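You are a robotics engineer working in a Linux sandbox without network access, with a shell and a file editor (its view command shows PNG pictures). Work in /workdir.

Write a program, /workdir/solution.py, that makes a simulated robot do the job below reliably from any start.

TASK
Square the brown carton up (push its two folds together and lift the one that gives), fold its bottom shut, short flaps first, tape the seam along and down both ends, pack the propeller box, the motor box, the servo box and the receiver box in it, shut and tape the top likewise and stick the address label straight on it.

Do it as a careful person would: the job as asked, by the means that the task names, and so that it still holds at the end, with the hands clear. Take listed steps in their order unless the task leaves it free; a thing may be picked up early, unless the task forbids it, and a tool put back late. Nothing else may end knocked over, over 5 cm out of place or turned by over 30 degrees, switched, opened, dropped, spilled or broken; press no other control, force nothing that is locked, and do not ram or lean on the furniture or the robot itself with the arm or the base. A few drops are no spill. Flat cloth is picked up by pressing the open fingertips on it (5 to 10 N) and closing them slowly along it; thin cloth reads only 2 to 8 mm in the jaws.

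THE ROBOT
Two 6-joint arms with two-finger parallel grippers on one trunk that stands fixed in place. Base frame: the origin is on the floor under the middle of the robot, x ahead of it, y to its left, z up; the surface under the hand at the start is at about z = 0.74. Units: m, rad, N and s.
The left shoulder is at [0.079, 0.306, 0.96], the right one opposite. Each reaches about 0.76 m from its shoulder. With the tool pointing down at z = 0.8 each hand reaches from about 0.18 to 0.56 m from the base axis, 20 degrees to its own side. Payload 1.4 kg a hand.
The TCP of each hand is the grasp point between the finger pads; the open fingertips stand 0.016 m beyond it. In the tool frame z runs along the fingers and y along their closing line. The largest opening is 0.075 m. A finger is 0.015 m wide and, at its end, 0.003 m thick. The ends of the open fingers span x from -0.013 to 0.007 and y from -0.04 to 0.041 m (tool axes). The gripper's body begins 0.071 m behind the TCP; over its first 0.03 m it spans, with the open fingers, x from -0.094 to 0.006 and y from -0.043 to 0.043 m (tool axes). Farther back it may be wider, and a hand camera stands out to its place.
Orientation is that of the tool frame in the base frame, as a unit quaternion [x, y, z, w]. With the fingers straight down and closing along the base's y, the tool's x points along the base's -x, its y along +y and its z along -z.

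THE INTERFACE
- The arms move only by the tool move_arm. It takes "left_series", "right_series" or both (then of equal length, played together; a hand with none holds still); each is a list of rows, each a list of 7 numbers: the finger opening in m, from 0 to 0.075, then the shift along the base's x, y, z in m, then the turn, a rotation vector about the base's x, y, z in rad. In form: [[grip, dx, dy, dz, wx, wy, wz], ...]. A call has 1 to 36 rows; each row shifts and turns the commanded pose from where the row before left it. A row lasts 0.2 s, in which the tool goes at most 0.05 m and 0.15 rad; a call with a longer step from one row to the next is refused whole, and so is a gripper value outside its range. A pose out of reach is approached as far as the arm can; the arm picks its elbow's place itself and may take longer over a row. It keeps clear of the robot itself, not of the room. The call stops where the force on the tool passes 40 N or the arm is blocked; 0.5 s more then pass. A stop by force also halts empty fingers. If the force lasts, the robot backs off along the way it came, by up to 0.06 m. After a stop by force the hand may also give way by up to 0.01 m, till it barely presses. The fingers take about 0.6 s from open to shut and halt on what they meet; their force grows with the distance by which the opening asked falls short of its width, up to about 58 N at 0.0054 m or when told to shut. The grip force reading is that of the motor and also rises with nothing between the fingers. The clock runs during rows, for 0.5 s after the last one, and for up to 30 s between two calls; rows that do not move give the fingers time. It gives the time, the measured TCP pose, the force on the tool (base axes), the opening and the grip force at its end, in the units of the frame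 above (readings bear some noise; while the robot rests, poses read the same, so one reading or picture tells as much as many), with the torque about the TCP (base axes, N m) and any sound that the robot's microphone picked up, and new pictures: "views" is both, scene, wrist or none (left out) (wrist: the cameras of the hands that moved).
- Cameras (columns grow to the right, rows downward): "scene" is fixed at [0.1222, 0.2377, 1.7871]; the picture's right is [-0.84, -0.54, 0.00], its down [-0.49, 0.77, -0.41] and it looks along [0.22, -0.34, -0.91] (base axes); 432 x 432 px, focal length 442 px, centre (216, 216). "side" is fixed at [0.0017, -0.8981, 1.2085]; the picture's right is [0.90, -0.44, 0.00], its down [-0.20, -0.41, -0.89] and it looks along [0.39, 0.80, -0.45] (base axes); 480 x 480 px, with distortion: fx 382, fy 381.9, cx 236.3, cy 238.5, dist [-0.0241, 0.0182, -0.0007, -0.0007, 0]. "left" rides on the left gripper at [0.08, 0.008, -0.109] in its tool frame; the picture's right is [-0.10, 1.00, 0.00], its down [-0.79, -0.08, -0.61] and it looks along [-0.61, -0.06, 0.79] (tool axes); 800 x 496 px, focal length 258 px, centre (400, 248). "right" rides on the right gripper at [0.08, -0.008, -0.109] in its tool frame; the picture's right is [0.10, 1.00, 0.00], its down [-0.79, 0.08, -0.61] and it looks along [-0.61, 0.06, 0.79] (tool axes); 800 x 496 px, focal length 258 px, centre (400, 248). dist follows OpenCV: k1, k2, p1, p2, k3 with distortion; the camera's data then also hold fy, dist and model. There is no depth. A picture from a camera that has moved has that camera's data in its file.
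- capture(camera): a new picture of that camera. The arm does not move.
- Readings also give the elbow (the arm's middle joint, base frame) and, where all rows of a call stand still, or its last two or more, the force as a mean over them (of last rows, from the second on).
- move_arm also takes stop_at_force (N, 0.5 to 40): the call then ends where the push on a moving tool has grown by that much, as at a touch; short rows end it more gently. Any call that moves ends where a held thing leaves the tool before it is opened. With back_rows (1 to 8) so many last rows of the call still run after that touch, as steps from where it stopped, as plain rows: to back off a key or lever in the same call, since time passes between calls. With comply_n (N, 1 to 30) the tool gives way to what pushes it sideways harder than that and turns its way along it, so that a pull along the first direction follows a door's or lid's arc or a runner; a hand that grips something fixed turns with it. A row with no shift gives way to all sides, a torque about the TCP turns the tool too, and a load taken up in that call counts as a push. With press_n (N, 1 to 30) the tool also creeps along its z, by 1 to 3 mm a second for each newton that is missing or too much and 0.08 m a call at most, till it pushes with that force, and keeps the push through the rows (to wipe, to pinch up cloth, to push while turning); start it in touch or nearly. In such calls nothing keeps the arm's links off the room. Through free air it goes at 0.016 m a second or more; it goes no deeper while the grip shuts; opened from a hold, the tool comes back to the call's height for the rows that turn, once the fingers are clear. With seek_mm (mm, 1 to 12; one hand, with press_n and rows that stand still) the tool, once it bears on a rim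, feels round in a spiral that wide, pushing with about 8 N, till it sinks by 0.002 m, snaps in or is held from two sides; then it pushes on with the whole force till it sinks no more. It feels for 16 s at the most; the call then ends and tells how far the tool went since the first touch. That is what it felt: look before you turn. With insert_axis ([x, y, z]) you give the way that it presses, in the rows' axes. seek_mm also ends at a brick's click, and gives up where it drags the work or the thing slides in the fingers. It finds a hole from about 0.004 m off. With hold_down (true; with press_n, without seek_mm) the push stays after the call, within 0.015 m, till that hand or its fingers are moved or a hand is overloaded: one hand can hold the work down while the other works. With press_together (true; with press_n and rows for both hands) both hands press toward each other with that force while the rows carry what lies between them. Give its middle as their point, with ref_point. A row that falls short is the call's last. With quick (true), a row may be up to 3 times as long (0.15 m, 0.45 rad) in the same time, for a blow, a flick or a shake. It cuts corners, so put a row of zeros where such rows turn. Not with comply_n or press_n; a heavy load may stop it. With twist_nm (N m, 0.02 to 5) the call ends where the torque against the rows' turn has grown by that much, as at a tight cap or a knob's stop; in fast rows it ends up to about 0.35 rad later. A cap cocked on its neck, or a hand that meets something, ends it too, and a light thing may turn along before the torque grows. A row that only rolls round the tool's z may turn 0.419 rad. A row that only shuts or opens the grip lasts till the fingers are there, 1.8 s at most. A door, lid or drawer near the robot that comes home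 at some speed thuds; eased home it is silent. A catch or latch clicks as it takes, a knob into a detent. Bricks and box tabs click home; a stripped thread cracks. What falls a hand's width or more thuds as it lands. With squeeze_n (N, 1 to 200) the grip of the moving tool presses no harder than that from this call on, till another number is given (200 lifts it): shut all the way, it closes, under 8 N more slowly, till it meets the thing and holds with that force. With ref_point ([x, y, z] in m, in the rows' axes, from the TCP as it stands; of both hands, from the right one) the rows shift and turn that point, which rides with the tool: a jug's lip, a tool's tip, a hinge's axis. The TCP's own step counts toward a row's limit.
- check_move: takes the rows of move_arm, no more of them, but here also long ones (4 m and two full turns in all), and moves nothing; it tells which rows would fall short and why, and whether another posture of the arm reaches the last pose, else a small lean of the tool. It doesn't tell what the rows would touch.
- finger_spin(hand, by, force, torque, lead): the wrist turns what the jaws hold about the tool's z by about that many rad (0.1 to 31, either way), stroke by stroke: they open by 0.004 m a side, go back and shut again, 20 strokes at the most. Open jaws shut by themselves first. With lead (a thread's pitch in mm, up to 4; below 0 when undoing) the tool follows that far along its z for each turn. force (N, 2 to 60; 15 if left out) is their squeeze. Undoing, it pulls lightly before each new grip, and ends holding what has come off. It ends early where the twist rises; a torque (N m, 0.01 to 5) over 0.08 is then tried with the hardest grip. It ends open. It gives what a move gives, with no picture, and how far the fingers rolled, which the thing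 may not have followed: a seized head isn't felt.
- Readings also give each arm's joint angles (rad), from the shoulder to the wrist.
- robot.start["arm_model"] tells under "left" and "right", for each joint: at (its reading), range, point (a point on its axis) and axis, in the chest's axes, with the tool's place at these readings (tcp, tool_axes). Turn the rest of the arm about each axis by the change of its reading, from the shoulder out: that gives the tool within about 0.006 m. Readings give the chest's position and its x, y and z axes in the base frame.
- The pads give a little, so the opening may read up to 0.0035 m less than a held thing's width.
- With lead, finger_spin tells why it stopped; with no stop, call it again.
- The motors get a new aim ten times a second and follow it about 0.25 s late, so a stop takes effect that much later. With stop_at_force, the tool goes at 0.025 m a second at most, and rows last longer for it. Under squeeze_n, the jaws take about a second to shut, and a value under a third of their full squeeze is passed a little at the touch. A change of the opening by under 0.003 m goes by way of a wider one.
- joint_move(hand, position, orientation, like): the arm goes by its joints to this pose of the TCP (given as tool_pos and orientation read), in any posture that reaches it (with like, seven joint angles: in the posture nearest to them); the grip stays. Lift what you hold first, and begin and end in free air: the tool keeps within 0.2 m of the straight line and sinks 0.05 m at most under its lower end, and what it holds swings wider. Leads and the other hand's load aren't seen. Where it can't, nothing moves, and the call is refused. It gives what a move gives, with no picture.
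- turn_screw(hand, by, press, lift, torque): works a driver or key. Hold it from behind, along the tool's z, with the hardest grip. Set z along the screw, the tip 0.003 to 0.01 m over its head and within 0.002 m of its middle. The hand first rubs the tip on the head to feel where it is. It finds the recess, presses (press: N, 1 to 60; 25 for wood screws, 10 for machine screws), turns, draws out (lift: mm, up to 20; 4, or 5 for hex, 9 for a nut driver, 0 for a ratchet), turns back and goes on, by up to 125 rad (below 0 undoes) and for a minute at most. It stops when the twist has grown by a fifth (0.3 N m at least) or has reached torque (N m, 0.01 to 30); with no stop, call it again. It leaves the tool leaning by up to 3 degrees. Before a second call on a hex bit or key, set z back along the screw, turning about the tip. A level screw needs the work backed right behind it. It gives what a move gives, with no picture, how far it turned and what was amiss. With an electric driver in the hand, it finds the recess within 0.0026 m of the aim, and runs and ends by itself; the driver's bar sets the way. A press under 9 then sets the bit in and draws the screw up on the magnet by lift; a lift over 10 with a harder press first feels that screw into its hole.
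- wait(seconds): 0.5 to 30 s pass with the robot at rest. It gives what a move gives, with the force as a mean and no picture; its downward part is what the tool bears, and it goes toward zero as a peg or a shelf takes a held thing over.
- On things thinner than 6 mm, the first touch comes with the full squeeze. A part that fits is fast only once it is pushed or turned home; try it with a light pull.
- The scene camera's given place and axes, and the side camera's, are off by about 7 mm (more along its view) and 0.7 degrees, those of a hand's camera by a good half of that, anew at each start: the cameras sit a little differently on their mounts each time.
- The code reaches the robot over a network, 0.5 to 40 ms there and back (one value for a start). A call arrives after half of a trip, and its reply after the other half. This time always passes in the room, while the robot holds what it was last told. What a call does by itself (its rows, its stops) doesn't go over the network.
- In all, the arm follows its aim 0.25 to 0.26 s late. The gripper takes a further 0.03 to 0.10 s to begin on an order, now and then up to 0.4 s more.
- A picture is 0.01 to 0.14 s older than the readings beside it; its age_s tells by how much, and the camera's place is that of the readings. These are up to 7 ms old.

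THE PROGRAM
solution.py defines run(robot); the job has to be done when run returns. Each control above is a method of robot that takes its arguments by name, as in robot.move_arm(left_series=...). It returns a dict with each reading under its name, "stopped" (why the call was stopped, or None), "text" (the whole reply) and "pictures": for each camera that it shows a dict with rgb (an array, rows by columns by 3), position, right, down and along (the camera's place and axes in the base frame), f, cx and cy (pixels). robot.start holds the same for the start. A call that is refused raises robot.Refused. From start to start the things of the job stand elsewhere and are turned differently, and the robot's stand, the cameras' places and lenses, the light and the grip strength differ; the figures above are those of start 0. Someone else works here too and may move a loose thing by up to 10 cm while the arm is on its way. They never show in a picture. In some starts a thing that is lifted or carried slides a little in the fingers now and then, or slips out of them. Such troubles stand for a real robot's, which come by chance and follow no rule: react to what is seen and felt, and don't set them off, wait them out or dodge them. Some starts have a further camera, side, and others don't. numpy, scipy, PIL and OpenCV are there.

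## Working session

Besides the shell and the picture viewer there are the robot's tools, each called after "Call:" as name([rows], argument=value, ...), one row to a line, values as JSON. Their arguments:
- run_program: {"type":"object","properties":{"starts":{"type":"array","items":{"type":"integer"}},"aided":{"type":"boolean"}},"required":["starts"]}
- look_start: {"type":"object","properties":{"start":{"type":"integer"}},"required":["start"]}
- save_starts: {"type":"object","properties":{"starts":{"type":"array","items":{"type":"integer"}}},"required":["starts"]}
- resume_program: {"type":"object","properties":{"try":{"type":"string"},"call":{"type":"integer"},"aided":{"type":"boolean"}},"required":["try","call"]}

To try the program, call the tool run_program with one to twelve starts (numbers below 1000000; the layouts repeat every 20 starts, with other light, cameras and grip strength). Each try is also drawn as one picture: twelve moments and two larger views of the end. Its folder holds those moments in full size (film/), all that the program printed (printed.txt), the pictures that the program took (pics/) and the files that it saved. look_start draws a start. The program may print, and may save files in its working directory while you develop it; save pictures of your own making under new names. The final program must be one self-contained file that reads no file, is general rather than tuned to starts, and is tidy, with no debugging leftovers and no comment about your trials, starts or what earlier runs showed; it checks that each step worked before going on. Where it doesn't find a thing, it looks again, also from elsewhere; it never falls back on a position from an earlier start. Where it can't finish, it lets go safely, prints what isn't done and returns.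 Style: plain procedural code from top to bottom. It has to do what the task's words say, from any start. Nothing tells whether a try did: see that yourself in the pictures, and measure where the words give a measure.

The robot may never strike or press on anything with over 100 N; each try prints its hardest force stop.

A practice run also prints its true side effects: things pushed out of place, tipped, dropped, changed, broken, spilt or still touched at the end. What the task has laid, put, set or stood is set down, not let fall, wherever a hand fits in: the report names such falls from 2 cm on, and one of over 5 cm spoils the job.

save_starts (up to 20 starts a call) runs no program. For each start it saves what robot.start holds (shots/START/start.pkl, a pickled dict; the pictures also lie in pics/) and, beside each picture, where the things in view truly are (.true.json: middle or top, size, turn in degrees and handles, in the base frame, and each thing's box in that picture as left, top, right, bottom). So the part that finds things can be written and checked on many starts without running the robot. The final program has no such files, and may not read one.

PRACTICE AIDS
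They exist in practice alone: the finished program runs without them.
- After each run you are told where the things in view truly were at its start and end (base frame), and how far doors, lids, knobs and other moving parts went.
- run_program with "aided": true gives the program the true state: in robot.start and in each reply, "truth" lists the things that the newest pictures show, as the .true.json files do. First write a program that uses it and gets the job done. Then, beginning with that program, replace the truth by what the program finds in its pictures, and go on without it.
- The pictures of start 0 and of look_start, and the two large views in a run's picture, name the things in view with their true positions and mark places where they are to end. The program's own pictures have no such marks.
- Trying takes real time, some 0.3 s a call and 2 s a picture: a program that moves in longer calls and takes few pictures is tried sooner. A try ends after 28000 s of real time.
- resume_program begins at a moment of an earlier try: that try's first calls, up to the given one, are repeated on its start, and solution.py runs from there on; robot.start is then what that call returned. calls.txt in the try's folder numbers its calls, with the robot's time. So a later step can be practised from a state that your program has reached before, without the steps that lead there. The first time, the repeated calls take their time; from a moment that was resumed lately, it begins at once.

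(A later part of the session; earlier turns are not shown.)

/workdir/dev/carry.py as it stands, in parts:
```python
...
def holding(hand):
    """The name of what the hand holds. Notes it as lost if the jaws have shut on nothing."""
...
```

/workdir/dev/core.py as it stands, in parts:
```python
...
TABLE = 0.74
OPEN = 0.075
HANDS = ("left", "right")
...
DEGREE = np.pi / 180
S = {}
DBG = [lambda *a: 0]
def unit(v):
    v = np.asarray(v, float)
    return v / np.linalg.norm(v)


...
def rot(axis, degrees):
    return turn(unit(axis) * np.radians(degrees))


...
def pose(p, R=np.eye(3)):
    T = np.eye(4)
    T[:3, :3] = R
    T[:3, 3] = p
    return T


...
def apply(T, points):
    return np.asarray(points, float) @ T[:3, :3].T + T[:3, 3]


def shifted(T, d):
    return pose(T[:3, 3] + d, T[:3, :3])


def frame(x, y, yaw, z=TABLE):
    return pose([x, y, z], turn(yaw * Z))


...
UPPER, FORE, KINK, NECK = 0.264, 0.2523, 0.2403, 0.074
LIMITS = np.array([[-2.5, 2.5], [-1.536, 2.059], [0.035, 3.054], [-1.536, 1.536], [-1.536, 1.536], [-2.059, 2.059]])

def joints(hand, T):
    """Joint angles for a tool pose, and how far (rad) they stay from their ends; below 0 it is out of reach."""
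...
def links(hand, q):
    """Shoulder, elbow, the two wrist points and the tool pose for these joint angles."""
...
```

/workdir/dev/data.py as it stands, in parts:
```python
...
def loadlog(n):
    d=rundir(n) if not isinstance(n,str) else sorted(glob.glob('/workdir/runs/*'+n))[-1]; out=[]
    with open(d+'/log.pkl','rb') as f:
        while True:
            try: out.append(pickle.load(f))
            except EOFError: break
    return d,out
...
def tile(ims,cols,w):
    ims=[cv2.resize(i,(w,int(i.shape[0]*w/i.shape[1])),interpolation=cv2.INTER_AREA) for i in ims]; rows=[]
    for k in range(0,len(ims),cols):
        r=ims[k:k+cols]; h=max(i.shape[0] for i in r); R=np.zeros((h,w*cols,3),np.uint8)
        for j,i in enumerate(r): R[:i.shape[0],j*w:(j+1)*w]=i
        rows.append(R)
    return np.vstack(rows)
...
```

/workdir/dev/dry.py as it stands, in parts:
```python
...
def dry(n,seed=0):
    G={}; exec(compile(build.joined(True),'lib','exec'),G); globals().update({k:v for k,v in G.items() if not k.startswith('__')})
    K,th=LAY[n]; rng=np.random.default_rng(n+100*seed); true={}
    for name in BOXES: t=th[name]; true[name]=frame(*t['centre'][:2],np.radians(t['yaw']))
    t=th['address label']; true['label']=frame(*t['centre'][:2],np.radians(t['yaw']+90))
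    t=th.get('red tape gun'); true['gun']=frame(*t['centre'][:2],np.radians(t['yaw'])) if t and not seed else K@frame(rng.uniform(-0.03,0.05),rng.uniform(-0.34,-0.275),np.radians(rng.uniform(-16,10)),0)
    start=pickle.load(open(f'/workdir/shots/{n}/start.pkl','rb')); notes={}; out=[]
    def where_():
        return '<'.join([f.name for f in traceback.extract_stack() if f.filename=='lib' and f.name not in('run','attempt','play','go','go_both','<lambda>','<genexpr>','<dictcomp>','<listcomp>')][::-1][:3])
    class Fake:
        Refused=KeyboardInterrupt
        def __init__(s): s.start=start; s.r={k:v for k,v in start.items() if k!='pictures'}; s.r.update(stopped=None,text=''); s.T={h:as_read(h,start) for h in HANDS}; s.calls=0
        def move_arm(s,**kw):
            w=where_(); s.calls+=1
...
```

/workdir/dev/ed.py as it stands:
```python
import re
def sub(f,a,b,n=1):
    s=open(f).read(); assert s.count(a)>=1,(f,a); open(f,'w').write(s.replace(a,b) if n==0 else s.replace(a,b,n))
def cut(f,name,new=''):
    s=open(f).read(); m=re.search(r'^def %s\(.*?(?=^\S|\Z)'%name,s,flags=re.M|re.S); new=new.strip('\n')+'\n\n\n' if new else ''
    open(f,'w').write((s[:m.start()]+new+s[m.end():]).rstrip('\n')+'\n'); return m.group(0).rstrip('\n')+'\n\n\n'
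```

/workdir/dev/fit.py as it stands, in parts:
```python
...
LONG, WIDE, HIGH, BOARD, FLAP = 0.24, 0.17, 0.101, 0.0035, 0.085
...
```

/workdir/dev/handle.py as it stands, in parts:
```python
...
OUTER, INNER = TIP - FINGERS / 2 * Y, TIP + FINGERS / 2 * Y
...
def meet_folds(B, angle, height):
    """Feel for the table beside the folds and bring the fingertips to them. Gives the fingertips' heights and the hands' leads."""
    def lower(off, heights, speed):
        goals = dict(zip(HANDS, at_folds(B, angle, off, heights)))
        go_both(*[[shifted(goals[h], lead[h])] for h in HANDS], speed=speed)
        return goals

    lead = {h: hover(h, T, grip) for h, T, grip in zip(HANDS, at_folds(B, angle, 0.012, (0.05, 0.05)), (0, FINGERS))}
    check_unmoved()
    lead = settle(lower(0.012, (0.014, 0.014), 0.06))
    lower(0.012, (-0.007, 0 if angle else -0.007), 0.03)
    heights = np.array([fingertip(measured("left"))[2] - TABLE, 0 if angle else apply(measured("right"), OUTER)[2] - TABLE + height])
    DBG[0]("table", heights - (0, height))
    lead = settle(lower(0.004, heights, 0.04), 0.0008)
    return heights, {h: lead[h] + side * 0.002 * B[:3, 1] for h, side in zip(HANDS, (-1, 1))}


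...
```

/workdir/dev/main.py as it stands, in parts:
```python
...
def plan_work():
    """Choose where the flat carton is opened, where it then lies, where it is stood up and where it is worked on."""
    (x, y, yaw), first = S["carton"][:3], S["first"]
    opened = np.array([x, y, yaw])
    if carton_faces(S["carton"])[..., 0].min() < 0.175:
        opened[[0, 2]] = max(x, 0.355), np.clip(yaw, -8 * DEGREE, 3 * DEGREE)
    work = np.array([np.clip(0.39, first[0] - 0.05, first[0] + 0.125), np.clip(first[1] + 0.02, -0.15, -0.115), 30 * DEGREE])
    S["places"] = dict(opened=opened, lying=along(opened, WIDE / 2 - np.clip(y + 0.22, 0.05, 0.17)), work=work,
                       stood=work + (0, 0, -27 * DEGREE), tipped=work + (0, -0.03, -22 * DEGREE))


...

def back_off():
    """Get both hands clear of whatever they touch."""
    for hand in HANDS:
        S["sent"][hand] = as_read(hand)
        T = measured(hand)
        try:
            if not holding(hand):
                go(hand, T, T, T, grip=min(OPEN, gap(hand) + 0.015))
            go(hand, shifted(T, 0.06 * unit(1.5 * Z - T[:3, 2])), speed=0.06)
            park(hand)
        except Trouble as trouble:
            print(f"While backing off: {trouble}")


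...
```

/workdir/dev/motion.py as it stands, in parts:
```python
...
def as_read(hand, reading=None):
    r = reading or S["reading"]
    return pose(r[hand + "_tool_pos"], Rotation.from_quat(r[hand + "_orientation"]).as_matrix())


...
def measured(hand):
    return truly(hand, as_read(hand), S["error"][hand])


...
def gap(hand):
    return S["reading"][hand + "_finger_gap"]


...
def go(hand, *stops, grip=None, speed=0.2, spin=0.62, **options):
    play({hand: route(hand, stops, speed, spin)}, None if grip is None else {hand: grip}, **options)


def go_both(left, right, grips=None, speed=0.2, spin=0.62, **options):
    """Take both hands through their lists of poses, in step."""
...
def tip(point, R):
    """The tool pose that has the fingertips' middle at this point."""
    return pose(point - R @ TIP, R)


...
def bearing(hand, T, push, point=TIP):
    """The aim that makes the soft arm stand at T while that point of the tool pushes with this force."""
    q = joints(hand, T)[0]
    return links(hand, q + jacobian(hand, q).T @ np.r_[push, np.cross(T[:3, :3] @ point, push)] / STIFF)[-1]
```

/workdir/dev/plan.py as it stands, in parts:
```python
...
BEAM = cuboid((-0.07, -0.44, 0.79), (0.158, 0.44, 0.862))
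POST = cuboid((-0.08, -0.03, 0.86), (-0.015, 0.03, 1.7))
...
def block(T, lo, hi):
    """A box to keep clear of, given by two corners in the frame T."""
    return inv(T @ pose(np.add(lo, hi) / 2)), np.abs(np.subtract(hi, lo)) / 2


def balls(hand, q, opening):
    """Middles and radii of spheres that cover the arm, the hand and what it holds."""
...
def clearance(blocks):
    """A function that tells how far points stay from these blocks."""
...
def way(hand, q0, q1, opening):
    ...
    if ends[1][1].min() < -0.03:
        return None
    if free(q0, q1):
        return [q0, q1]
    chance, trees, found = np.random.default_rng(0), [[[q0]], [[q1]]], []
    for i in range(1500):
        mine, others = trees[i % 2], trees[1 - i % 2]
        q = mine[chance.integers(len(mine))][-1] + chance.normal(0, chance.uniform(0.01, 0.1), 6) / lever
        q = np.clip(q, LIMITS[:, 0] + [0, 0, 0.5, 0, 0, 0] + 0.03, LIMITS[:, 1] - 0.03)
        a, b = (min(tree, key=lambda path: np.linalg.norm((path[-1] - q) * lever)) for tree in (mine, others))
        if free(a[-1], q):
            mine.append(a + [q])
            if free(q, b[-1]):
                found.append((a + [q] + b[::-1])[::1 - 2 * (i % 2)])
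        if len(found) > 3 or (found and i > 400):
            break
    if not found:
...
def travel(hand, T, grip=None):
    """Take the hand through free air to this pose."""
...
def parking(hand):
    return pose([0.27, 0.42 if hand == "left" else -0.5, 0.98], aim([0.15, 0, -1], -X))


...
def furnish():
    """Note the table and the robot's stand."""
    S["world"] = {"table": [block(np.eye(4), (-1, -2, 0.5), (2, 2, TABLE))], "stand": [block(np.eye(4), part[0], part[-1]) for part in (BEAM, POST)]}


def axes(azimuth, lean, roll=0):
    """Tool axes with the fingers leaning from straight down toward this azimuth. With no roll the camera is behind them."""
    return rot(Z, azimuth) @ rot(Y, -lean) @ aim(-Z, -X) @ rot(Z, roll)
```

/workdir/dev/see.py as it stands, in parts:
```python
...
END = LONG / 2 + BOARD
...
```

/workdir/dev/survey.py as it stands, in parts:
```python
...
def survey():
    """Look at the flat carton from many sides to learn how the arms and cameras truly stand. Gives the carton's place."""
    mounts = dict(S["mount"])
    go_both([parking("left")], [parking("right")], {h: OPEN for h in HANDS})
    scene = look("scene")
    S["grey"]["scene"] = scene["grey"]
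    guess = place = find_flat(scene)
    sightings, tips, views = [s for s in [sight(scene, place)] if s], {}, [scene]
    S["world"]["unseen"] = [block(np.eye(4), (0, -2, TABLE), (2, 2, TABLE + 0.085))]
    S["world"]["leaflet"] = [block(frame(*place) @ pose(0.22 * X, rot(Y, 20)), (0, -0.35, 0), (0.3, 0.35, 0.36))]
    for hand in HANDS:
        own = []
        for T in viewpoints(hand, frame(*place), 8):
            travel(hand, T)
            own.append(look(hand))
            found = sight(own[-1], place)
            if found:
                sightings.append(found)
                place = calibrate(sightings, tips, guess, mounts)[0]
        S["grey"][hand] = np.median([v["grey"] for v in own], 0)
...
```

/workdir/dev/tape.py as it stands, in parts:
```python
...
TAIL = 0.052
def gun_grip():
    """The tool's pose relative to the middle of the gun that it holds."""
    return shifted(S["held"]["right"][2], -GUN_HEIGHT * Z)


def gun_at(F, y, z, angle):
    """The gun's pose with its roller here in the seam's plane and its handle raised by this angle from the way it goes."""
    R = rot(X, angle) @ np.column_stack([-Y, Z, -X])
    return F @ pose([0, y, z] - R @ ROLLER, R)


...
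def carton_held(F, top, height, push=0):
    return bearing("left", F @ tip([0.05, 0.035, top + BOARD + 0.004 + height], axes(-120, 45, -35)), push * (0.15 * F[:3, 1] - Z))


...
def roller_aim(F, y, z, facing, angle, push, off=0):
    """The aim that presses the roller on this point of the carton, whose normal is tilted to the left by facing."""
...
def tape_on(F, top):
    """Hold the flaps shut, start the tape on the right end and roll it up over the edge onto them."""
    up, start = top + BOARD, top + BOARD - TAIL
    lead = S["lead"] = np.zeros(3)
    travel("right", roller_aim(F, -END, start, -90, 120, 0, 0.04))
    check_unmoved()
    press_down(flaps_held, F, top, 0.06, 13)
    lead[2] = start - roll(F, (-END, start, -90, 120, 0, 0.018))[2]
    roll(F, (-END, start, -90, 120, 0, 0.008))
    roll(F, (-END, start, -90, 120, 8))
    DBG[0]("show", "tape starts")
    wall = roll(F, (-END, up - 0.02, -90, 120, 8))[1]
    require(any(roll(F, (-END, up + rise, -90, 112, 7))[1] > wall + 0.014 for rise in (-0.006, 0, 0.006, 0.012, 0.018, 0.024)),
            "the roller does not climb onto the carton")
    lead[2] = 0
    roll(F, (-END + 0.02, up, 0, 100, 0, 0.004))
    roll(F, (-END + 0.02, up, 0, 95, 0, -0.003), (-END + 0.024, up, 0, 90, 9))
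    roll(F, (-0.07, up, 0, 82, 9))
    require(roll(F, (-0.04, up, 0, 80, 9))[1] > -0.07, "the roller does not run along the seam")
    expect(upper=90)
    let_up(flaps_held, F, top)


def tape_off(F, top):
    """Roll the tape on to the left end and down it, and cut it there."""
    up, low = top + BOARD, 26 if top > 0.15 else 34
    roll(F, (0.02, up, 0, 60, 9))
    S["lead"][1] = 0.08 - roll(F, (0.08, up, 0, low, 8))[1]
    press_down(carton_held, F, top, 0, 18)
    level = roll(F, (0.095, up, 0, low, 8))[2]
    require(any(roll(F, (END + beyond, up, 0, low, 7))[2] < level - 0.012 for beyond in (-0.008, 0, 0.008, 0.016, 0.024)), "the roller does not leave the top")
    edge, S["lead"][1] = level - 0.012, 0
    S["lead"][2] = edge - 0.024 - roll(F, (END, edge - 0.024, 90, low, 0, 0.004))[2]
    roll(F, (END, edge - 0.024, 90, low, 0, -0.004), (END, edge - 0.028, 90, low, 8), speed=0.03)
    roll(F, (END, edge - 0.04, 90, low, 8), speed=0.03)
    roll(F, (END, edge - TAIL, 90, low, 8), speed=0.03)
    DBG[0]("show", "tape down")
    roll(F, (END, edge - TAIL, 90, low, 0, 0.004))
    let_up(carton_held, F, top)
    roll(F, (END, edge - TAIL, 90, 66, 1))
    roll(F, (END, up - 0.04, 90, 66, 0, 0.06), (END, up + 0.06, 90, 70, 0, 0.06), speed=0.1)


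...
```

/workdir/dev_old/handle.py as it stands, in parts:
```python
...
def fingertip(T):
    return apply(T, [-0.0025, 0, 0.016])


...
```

```bash
cd /workdir/dev; cat > t_hold2.py <<'E'
import sys,pickle,itertools
from data import *
from main import *
np.set_printoptions(precision=3,suppress=True,linewidth=200)
d,L=loadlog('068_start6'); S.update([e for e in L if e[0]==629][0][4]); S['reading']=[e for e in L if e[0]==629][0][3]; S['lead']=np.zeros(3)
stand=clearance(S['world']['stand'])
def dense(h,q,g):
    P,r=balls(h,q,g); s,e=links(h,q)[:2]; return np.vstack([P,np.linspace(s,e,7)[1::2]]),np.r_[r,[0.042]*3]
own=(np.arange(66)<37)|(np.arange(66)>=52)
def right(F,top,low):
    up=top+BOARD
    steps=[(0.11,up,0,low,8),(END+0.008,up,0,low,7),(END,up-0.024,90,low,0,0.004),(END,up-TAIL,90,low,8),(END,up-TAIL,90,low,0,0.004)]
    Q=[joints('right',roller_aim(F,*s)) for s in steps]; P=[dense('right',q,0.022) for q,_ in Q]
    return np.vstack([p for p,r in P]),np.concatenate([r for p,r in P]),min(r for q,r in Q),min((stand(p)-r).min() for p,r in P),max(abs(q[4]) for q,_ in Q)
def left(F,top,x,y,az,lean,roll):
    out=[]
    for height,push in ((0,0),(0,18)):
        q,room=joints('left',bearing("left", F @ tip([x,y, top + BOARD + 0.004 + height], axes(az,lean,roll)), push * (0.15 * F[:3, 1] - Z))); out.append((*dense('left',q,0),room))
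    return np.vstack([o[0] for o in out]),np.concatenate([o[1] for o in out]),min(o[2] for o in out)
def clear(Lf,Rt):
    D=np.linalg.norm(Lf[0][:,None]-Rt[0],axis=2)-Lf[1][:,None]-Rt[1]; o=np.tile(own,5); return D[:,o].min(),D[:,~o].min()
if __name__=='__main__':
  for top,lows in ((HIGH+FLAP,(8,16,26,36)),(HIGH+BOARD,(20,27,34,42))):
    for place in ((0.39,-0.15,25),(0.39,-0.15,30),(0.39,-0.15,36),(0.39,-0.18,30),(0.39,-0.18,36),(0.39,-0.115,33),(0.41,-0.15,33),(0.41,-0.18,33)):
        F=frame(*place[:2],place[2]*DEGREE); Ls=[left(F,top,*p) for p in ((0.05,0.035,-120,45,-35),(0.06,0.07,-120,50,-45))]; s=''
        for low in lows:
            Rt=right(F,top,low); s+=f' | {low}: room {Rt[2]:.2f} q5 {Rt[4]:.2f} st {Rt[3]*1e3:3.0f} '+' '.join('%3.0f/%3.0f'%tuple(1e3*v for v in clear(Lf,Rt)) for Lf in Ls)
        print(round(top,2),place,s)
E
python3 t_hold2.py
```

```text
0.19 (0.39, -0.15, 25)  | 8: room 0.20 q5 1.34 st  38 -17/  9   6/ 11 | 16: room 0.21 q5 1.33 st  52 -25/ -7  -2/ 11 | 26: room 0.24 q5 1.29 st  58 -25/-24   2/ -1 | 36: room 0.30 q5 1.24 st  69 -18/-44  10/-27
0.19 (0.39, -0.15, 30)  | 8: room 0.23 q5 1.31 st  33   5/  8  23/  9 | 16: room 0.25 q5 1.29 st  37   0/ -7  22/ 10 | 26: room 0.28 q5 1.25 st  45   3/-15  25/ 11 | 36: room 0.34 q5 1.20 st  57  11/-22  35/ -1
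0.19 (0.39, -0.15, 36)  | 8: room 0.27 q5 1.27 st  12  38/ 16  38/  9 | 16: room 0.29 q5 1.25 st  18  37/ 13  36/ 10 | 26: room 0.33 q5 1.21 st  28  39/ 13  37/ 12 | 36: room 0.39 q5 1.14 st  43  43/  6  47/ 16
0.19 (0.39, -0.18, 30)  | 8: room 0.23 q5 1.31 st  33  17/ 10  39/  9 | 16: room 0.25 q5 1.29 st  37  15/ -2  36/ 10 | 26: room 0.29 q5 1.25 st  47  14/ -8  37/ 12 | 36: room 0.35 q5 1.19 st  58  21/-16  42/  7
0.19 (0.39, -0.18, 36)  | 8: room 0.24 q5 1.28 st  12  57/ 17  39/ 10 | 16: room 0.28 q5 1.25 st  18  55/ 20  37/ 11 | 26: room 0.33 q5 1.21 st  32  49/ 18  38/ 14 | 36: room 0.40 q5 1.14 st  50  43/ 13  48/ 16
0.19 (0.39, -0.115, 33)  | 8: room 0.25 q5 1.29 st  23  -1/  2  15/  9 | 16: room 0.27 q5 1.27 st  28  -2/ -5  14/  9 | 26: room 0.30 q5 1.23 st  37   0/ -8  20/ 11 | 36: room 0.36 q5 1.18 st  48  10/-12  34/  5
0.19 (0.41, -0.15, 33)  | 8: room 0.30 q5 1.24 st  37  16/ 13  35/  9 | 16: room 0.32 q5 1.22 st  42  12/ -3  34/  9 | 26: room 0.36 q5 1.18 st  51  14/-10  36/ 11 | 36: room 0.42 q5 1.11 st  65  20/-17  43/  6
0.19 (0.41, -0.18, 33)  | 8: room 0.27 q5 1.24 st  36  26/ 13  39/  9 | 16: room 0.32 q5 1.21 st  43  24/  1  36/  9 | 26: room 0.37 q5 1.17 st  53  23/ -5  37/ 12 | 36: room 0.44 q5 1.10 st  68  24/ -9  46/ 15
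0.1 (0.39, -0.15, 25)  | 20: room 0.22 q5 1.31 st  -7  12/ 17  30/  7 | 27: room 0.25 q5 1.29 st   6   7/ 14  28/ 11 | 34: room 0.28 q5 1.25 st  17   8/ 10  30/ 16 | 42: room 0.33 q5 1.20 st  28  10/-14  31/  3
0.1 (0.39, -0.15, 30)  | 20: room 0.26 q5 1.28 st  -9  29/ 17  31/  7 | 27: room 0.29 q5 1.25 st   2  28/ 13  35/ 10 | 34: room 0.33 q5 1.21 st  13  30/ 14  41/ 15 | 42: room 0.38 q5 1.15 st  24  33/  6  53/ 18
0.1 (0.39, -0.15, 36)  | 20: room 0.26 q5 1.24 st  -9  48/ 17  32/  8 | 27: room 0.33 q5 1.20 st   2  44/ 14  35/ 12 | 34: room 0.38 q5 1.16 st  12  46/ 15  41/ 15 | 42: room 0.44 q5 1.09 st  22  53/ 20  53/ 20
0.1 (0.39, -0.18, 30)  | 20: room 0.26 q5 1.28 st  -9  41/ 17  32/  8 | 27: room 0.29 q5 1.24 st   2  42/ 14  36/ 12 | 34: room 0.33 q5 1.20 st  13  43/ 15  42/ 15 | 42: room 0.39 q5 1.14 st  24  38/  4  54/ 20
0.1 (0.39, -0.18, 36)  | 20: room 0.18 q5 1.24 st -10  49/ 17  34/ 10 | 27: room 0.29 q5 1.20 st   2  45/ 15  35/ 15 | 34: room 0.38 q5 1.16 st  12  48/ 16  42/ 15 | 42: room 0.44 q5 1.09 st  22  53/ 21  54/ 20
0.1 (0.39, -0.115, 33)  | 20: room 0.28 q5 1.26 st  -9  24/ 16  31/  7 | 27: room 0.31 q5 1.23 st   3  25/ 13  34/ 10 | 34: room 0.35 q5 1.19 st  13  28/ 13  40/ 15 | 42: room 0.40 q5 1.13 st  23  36/ 17  52/ 20
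0.1 (0.41, -0.15, 33)  | 20: room 0.30 q5 1.20 st  -7  40/ 17  31/  7 | 27: room 0.37 q5 1.17 st   6  38/ 13  35/ 11 | 34: room 0.41 q5 1.13 st  18  39/ 14  42/ 15 | 42: room 0.47 q5 1.06 st  30  39/  8  53/ 20
0.1 (0.41, -0.18, 33)  | 20: room 0.21 q5 1.20 st  -7  49/ 17  32/  8 | 27: room 0.32 q5 1.16 st   5  45/ 14  36/ 12 | 34: room 0.42 q5 1.12 st  18  47/ 15  43/ 15 | 42: room 0.49 q5 1.05 st  30  39/  8  54/ 20
```

```bash
cd /workdir/dev; python3 - <<'E'
from ed import *
sub('handle.py','''    heights = np.array([fingertip(measured("left"))[2] - TABLE, 0 if angle else apply(measured("right"), OUTER)[2] - TABLE + height])
    DBG[0]("table", heights - (0, height))
''','''    heights = np.array([fingertip(measured("left"))[2] - TABLE + 0.0035, 0 if angle else apply(measured("right"), OUTER)[2] - TABLE + height])
    DBG[0]("table", heights - (0.0035, height))
    lower(0.012, heights + 0.003, 0.04)
''')
sub('core.py','[-1.536, 1.536], [-1.536, 1.536], [-2.059','[-1.536, 1.536], [-1.45, 1.45], [-2.059')
sub('plan.py','LIMITS[:, 0] + [0, 0, 0.5, 0, 0, 0] + 0.03, LIMITS[:, 1] - 0.03)','LIMITS[:, 0] + [0, 0, 0.5, 0, 0, 0] + 0.13, LIMITS[:, 1] - 0.13)')
sub('plan.py','''"stand": [block(np.eye(4), part[0], part[-1]) for part in (BEAM, POST)]}''','''
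                  "stand": [block(np.eye(4), BEAM[0], BEAM[-1]), block(np.eye(4), POST[0] - 0.02, POST[-1] + 0.02)]}''')
sub('plan.py','TABLE))], \n','TABLE))],\n')
sub('survey.py','''    go_both([parking("left")], [parking("right")], {h: OPEN for h in HANDS})
''','''    S["world"]["unseen"] = [block(np.eye(4), (0, -2, TABLE), (2, 2, TABLE + 0.085))]
    for hand in HANDS:
        travel(hand, parking(hand), OPEN)
''')
sub('survey.py','''    S["world"]["unseen"] = [block(np.eye(4), (0, -2, TABLE), (2, 2, TABLE + 0.085))]
    S["world"]["leaflet"] = [block(frame(*place) @ pose(0.22''','''    S["world"]["leaflet"] = [block(frame(*place) @ pose(0.22''')
cut('main.py','back_off','''
def withdraw(hand):
    S["sent"][hand] = as_read(hand)
    T = measured(hand)
    if not holding(hand):
        go(hand, T, T, T, grip=min(OPEN, gap(hand) + 0.015))
    go(hand, shifted(T, 0.06 * unit(1.5 * Z - T[:3, 2])), speed=0.06)


def back_off():
    """Get both hands clear of whatever they touch."""
    for action in (withdraw, park, park):
        for hand in HANDS:
            try:
                action(hand)
            except (Trouble, S["robot"].Refused) as trouble:
                print(f"While backing off: {trouble}")
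''')
sub('tape.py','tip([0.05, 0.035, top + BOARD + 0.004 + height], axes(-120, 45, -35))','tip([0.058, 0.072, top + BOARD + 0.004 + height], axes(-120, 52, -52))')
sub('main.py','np.clip(first[1] + 0.02, -0.15, -0.115), 30 * DEGREE])','np.clip(first[1], -0.155, -0.125), 32 * DEGREE])')
sub('main.py','stood=work + (0, 0, -27 * DEGREE), tipped=work + (0, -0.03, -22 * DEGREE)','stood=work + (0, 0, -29 * DEGREE), tipped=work + (0, -0.025, -24 * DEGREE)')
sub('dry.py',"t=th.get('red tape gun');","t=th.get('red tape gun') or GUN.get(n);")
sub('dry.py',"VERB=","GUN={11:dict(centre=[0.325,-0.469],yaw=4)}\nVERB=")
E
timeout 570 ./D "11 1 15 16" "2 12 14 4"
```

```text
== 11 t=922 calls=388 cpu=52 gun:r(180, 0, 0)->[ 260 -500]-0 pro:r(0, 10, 0)->[ 480 -500]90 rec:r(180, 20, 0)->[ 480 -380]-0 [0,-18] [0,0] ser:l(0, 0, 0)->[240 100]-0 (0,90)
== 1 t=948 calls=410 cpu=50 gun:r(180, -20, 0)->[ 460 -440]-10 pro:r(0, 10, 0)->[ 220 -380]90 ser:l(180, 0, 0)->[300 200]-0 [0,-12] [12,0] gun:r(180, 0, 0)->[ 380 -420]30 mot:l(0, 0, 0)->[260 100]-0 rec:l(0, 0, 0)->[260  80]30 (20,90)
== 15 t=949 calls=402 cpu=76 gun:r(180, -10, 0)->[ 460 -440]-10 pro:r(0, 20, 0)->[ 220 -380]90 [0,0] gun:r(180, 0, 0)->[ 420 -400]40 mot:l(90, 0, 0)->[280 100]30 ser:l(0, 10, 0)->[ 220 -180]90 rec:l(0, 10, 0)->[ 220 -180]90 (0,90)
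== 16 t=881 calls=366 cpu=49 gun:r(180, 0, 0)->[ 280 -600]-0 pro:r(0, 10, 0)->[ 460 -540]-0 [-6,0] [0,0] (0,90)
== 2 t=900 calls=376 cpu=61 gun:r(180, -20, 0)->[ 260 -500]-0 pro:r(180, -10, 0)->[ 480 -480]90 rec:r(0, -10, -16)->[ 220 -360]-0 [6,0] ser:l(180, 20, 0)->[ 240 -220]90 (0,90)
== 12 t=891 calls=375 cpu=55 gun:r(180, 0, 0)->[ 300 -520]10 pro:r(0, 0, 24)->[ 560 -540]90 [24,0] ser:l(0, 0, 0)->[360 100]90 rec:r(0, 20, -8)->[ 300 -300]120 (-30,-90)
== 14 t=873 calls=363 cpu=46 gun:r(180, 0, 0)->[ 200 -620]-0 pro:r(180, 0, 8)->[ 460 -640]60 mot:l(180, 0, 0)->[280  40]60 [0,0] (-40,-90)
== 4 t=932 calls=391 cpu=58 gun:r(180, 0, 0)->[ 280 -580]-0 pro:r(0, 0, 0)->[ 500 -460]60 ser:r(0, 0, 0)->[ 200 -500]90 [-12,0] [0,0] rec:l(180, 0, 0)->[280  80]60 (0,90)
carry<clamp_and_carry<stand_up l label 12:2
clamp_and_carry<stand_up l label 12:1
let_up<tape_off<tape_seam b arms 11:-25 1:-25 15:-25 16:-26
let_up<tape_off<tape_seam b arms 2:-25 12:-26 14:-26 4:-26
lower<meet_folds<drag r stand 4:3
press_down<tape_off<tape_seam b arms 11:-9 1:-9 15:-9 16:-9
press_down<tape_off<tape_seam b arms 2:-9 12:-9 14:-9 4:-9
push_folds<drag<square_up r stand 16:1
push_folds<drag<square_up r stand 4:-9
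put<move<make_room r J3 14:0
release<put<move l stand 11:2
release<stow<pack r carton 11:-5 1:-5 15:-5
release<stow<pack r carton 2:-5 12:-5 14:-5 4:-5
roll<tape_off<tape_seam b arms 11:-20 1:-20 15:-20 16:-18
roll<tape_off<tape_seam b arms 2:-20 12:-19 14:-19 4:-19
roll<tape_on<tape_seam r leaflet 11:-11 16:-8
take<fetch<stow r leaflet 16:4
take<move<make_room r stand 1:-2
take<move<make_room r stand 2:-2
take<move<make_room r table 2:3 12:4
travel<hover<press_down b arms 11:-7 1:-7 15:-7 16:-7
travel<hover<press_down b arms 2:-7 12:-7 14:-7 4:-7
travel<tape_on<tape_seam r leaflet 11:-16 16:-12
```

```bash
cd /workdir/dev; cat > t_hold3.py <<'E'
from t_hold2 import *
LEAF=pickle.load(open('/workdir/tmp/leaf.pkl','rb'))
for n in (11,16,8):
  leaf=clearance([block(frame(*LEAF[n])@pose(0*X,rot(Y,30)),(-0.005,-0.215,0),(0.2,0.215,0.305))])
  for place in ((0.39,-0.128,32),(0.375,-0.128,32),(0.375,-0.15,30),(0.375,-0.128,28),(0.36,-0.14,32)):
    F=frame(*place[:2],place[2]*DEGREE); s=''
    for top in (HIGH+FLAP,HIGH+BOARD):
      for ang in (120,110):
        for off in (0.03,0):
            q,room=joints('right',roller_aim(F,-END,top+BOARD-TAIL,-90,ang,0,off)); P,r=balls('right',q,0.022); d=leaf(P)-r; s+=f' {d.min()*1e3:4.0f}({d.argmin()})'
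      s+=' |'
    print(n,place,s,'stand',[round(right(F,HIGH+BOARD,low)[3]*1e3) for low in (34,38,42)])
F=frame(0.39,-0.15,32*DEGREE)
for top,low in ((HIGH+FLAP,26),(HIGH+BOARD,34)):
  for p in ((0.05,0.035,-120,45,-35),(0.058,0.072,-120,52,-52),(0.065,0.072,-125,52,-52),(0.065,0.06,-125,52,-40)):
    s=''
    for y,z,f in ((0.08,0,0),(0.11,0,0),(END,-0.024,90),(END,-TAIL,90)):
      for h in (0,0.05):
        P,R=balls('right',joints('right',gun_at(F,y+0.012*(f>0),top+BOARD+z+0.012*(f==0),low)@gun_grip())[0],0.022); C,r=balls('left',joints('left',F@tip([p[0],p[1],top+BOARD+0.004+h],axes(*p[2:])))[0],0)
        D=np.linalg.norm(C[:,None]-P,axis=2)-r[:,None]-R; s+=f' {D.min()*1e3:4.0f}{[int(v) for v in np.unravel_index(D.argmin(),D.shape)]}'
    print(top,p,s)
E
python3 t_hold3.py
```

```text
11 (0.39, -0.128, 32)    42(38)   60(38)   55(38)   74(38) |    0(38)   19(38)   13(38)   32(38) | stand [13, 18, 23]
11 (0.375, -0.128, 32)    55(38)   73(38)   68(38)   86(38) |   13(38)   31(38)   26(38)   44(38) | stand [12, 17, 22]
11 (0.375, -0.15, 30)    58(38)   74(38)   70(38)   87(38) |   18(38)   32(38)   29(38)   45(38) | stand [12, 17, 22]
11 (0.375, -0.128, 28)    67(38)   84(38)   79(38)   97(38) |   25(38)   42(38)   38(38)   55(38) | stand [13, 18, 22]
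11 (0.36, -0.14, 32)    65(38)   83(38)   78(38)   96(38) |   24(38)   42(38)   36(38)   54(38) | stand [12, 17, 22]
16 (0.39, -0.128, 32)    43(38)   61(38)   56(38)   74(38) |    2(38)   19(38)   14(38)   32(38) | stand [13, 18, 23]
16 (0.375, -0.128, 32)    56(38)   74(38)   69(38)   87(38) |   14(38)   32(38)   27(38)   45(38) | stand [12, 17, 22]
16 (0.375, -0.15, 30)    58(38)   75(38)   71(38)   88(38) |   16(38)   34(38)   29(38)   46(38) | stand [12, 17, 22]
16 (0.375, -0.128, 28)    68(38)   85(38)   81(38)   98(38) |   26(38)   43(38)   39(38)   56(38) | stand [13, 18, 22]
16 (0.36, -0.14, 32)    67(38)   84(38)   79(38)   97(38) |   25(38)   43(38)   38(38)   55(38) | stand [12, 17, 22]
8 (0.39, -0.128, 32)    65(38)   83(38)   78(38)   96(38) |   24(38)   41(38)   36(38)   54(38) | stand [13, 18, 23]
8 (0.375, -0.128, 32)    78(38)   95(38)   91(38)  108(38) |   36(38)   54(38)   49(38)   66(38) | stand [12, 17, 22]
8 (0.375, -0.15, 30)    81(38)   98(38)   94(38)  110(38) |   40(38)   56(38)   52(38)   68(38) | stand [12, 17, 22]
8 (0.375, -0.128, 28)    91(38)  107(38)  103(38)  119(38) |   49(38)   65(38)   61(38)   77(38) | stand [13, 18, 22]
8 (0.36, -0.14, 32)    89(38)  106(38)  102(38)  119(38) |   47(38)   65(38)   60(38)   77(38) | stand [12, 17, 22]
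0.186 (0.05, 0.035, -120, 45, -35)    25[13, 43]   16[33, 46]   22[44, 48]   22[33, 41]   20[46, 48]   20[46, 48]   24[33, 37]   25[33, 39]
0.186 (0.058, 0.072, -120, 52, -52)    22[12, 43]   15[33, 46]   27[33, 46]    3[33, 46]    8[33, 46]    3[33, 47]    5[33, 47]   12[33, 47]
0.186 (0.065, 0.072, -125, 52, -52)    30[12, 43]   33[33, 46]   38[13, 43]   24[33, 46]   28[33, 46]   24[33, 47]   26[33, 47]   31[33, 47]
0.186 (0.065, 0.06, -125, 52, -40)    31[12, 43]   41[12, 44]   35[44, 48]   41[33, 46]   35[46, 48]   37[46, 48]   45[33, 46]   44[33, 47]
0.10450000000000001 (0.05, 0.035, -120, 45, -35)    24[27, 37]   19[33, 46]   36[33, 45]   20[33, 46]   22[33, 42]   22[33, 47]   24[33, 42]   23[33, 39]
0.10450000000000001 (0.058, 0.072, -120, 52, -52)    22[12, 43]   27[12, 44]   30[13, 43]   11[33, 46]   13[33, 46]    4[33, 47]    3[33, 46]    7[33, 47]
0.10450000000000001 (0.065, 0.072, -125, 52, -52)    30[12, 43]   34[12, 44]   38[13, 43]   29[33, 46]   32[33, 46]   25[33, 47]   24[33, 46]   27[33, 47]
0.10450000000000001 (0.065, 0.06, -125, 52, -40)    31[12, 43]   38[12, 44]   42[13, 43]   46[33, 46]   53[33, 46]   41[33, 46]   43[33, 46]   40[33, 47]
```

```bash
cd /workdir/dev; python3 - <<'E'
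from ed import *
sub('tape.py','tip([0.058, 0.072, top + BOARD + 0.004 + height], axes(-120, 52, -52))','tip([0.062, 0.065, top + BOARD + 0.004 + height], axes(-125, 51, -42))')
sub('tape.py','26 if top > 0.15 else 34','26 if top > 0.15 else 36')
sub('tape.py','120, 0, 0.04))','120, 0, 0.032))')
sub('main.py','np.clip(0.39, first[0] - 0.05, first[0] + 0.125)','np.interp(first[0], [0.31, 0.33, 0.44, 0.54], [0.373, 0.39, 0.39, 0.49])')
E
python3 build.py dev; (nohup ./D "0 1 2 3 4 5 6 7 8 9" "10 11 12 13 14 15 16 17 18 19" > ../tmp/dryall.txt 2>&1 &)
```

```text
2168 lines
```

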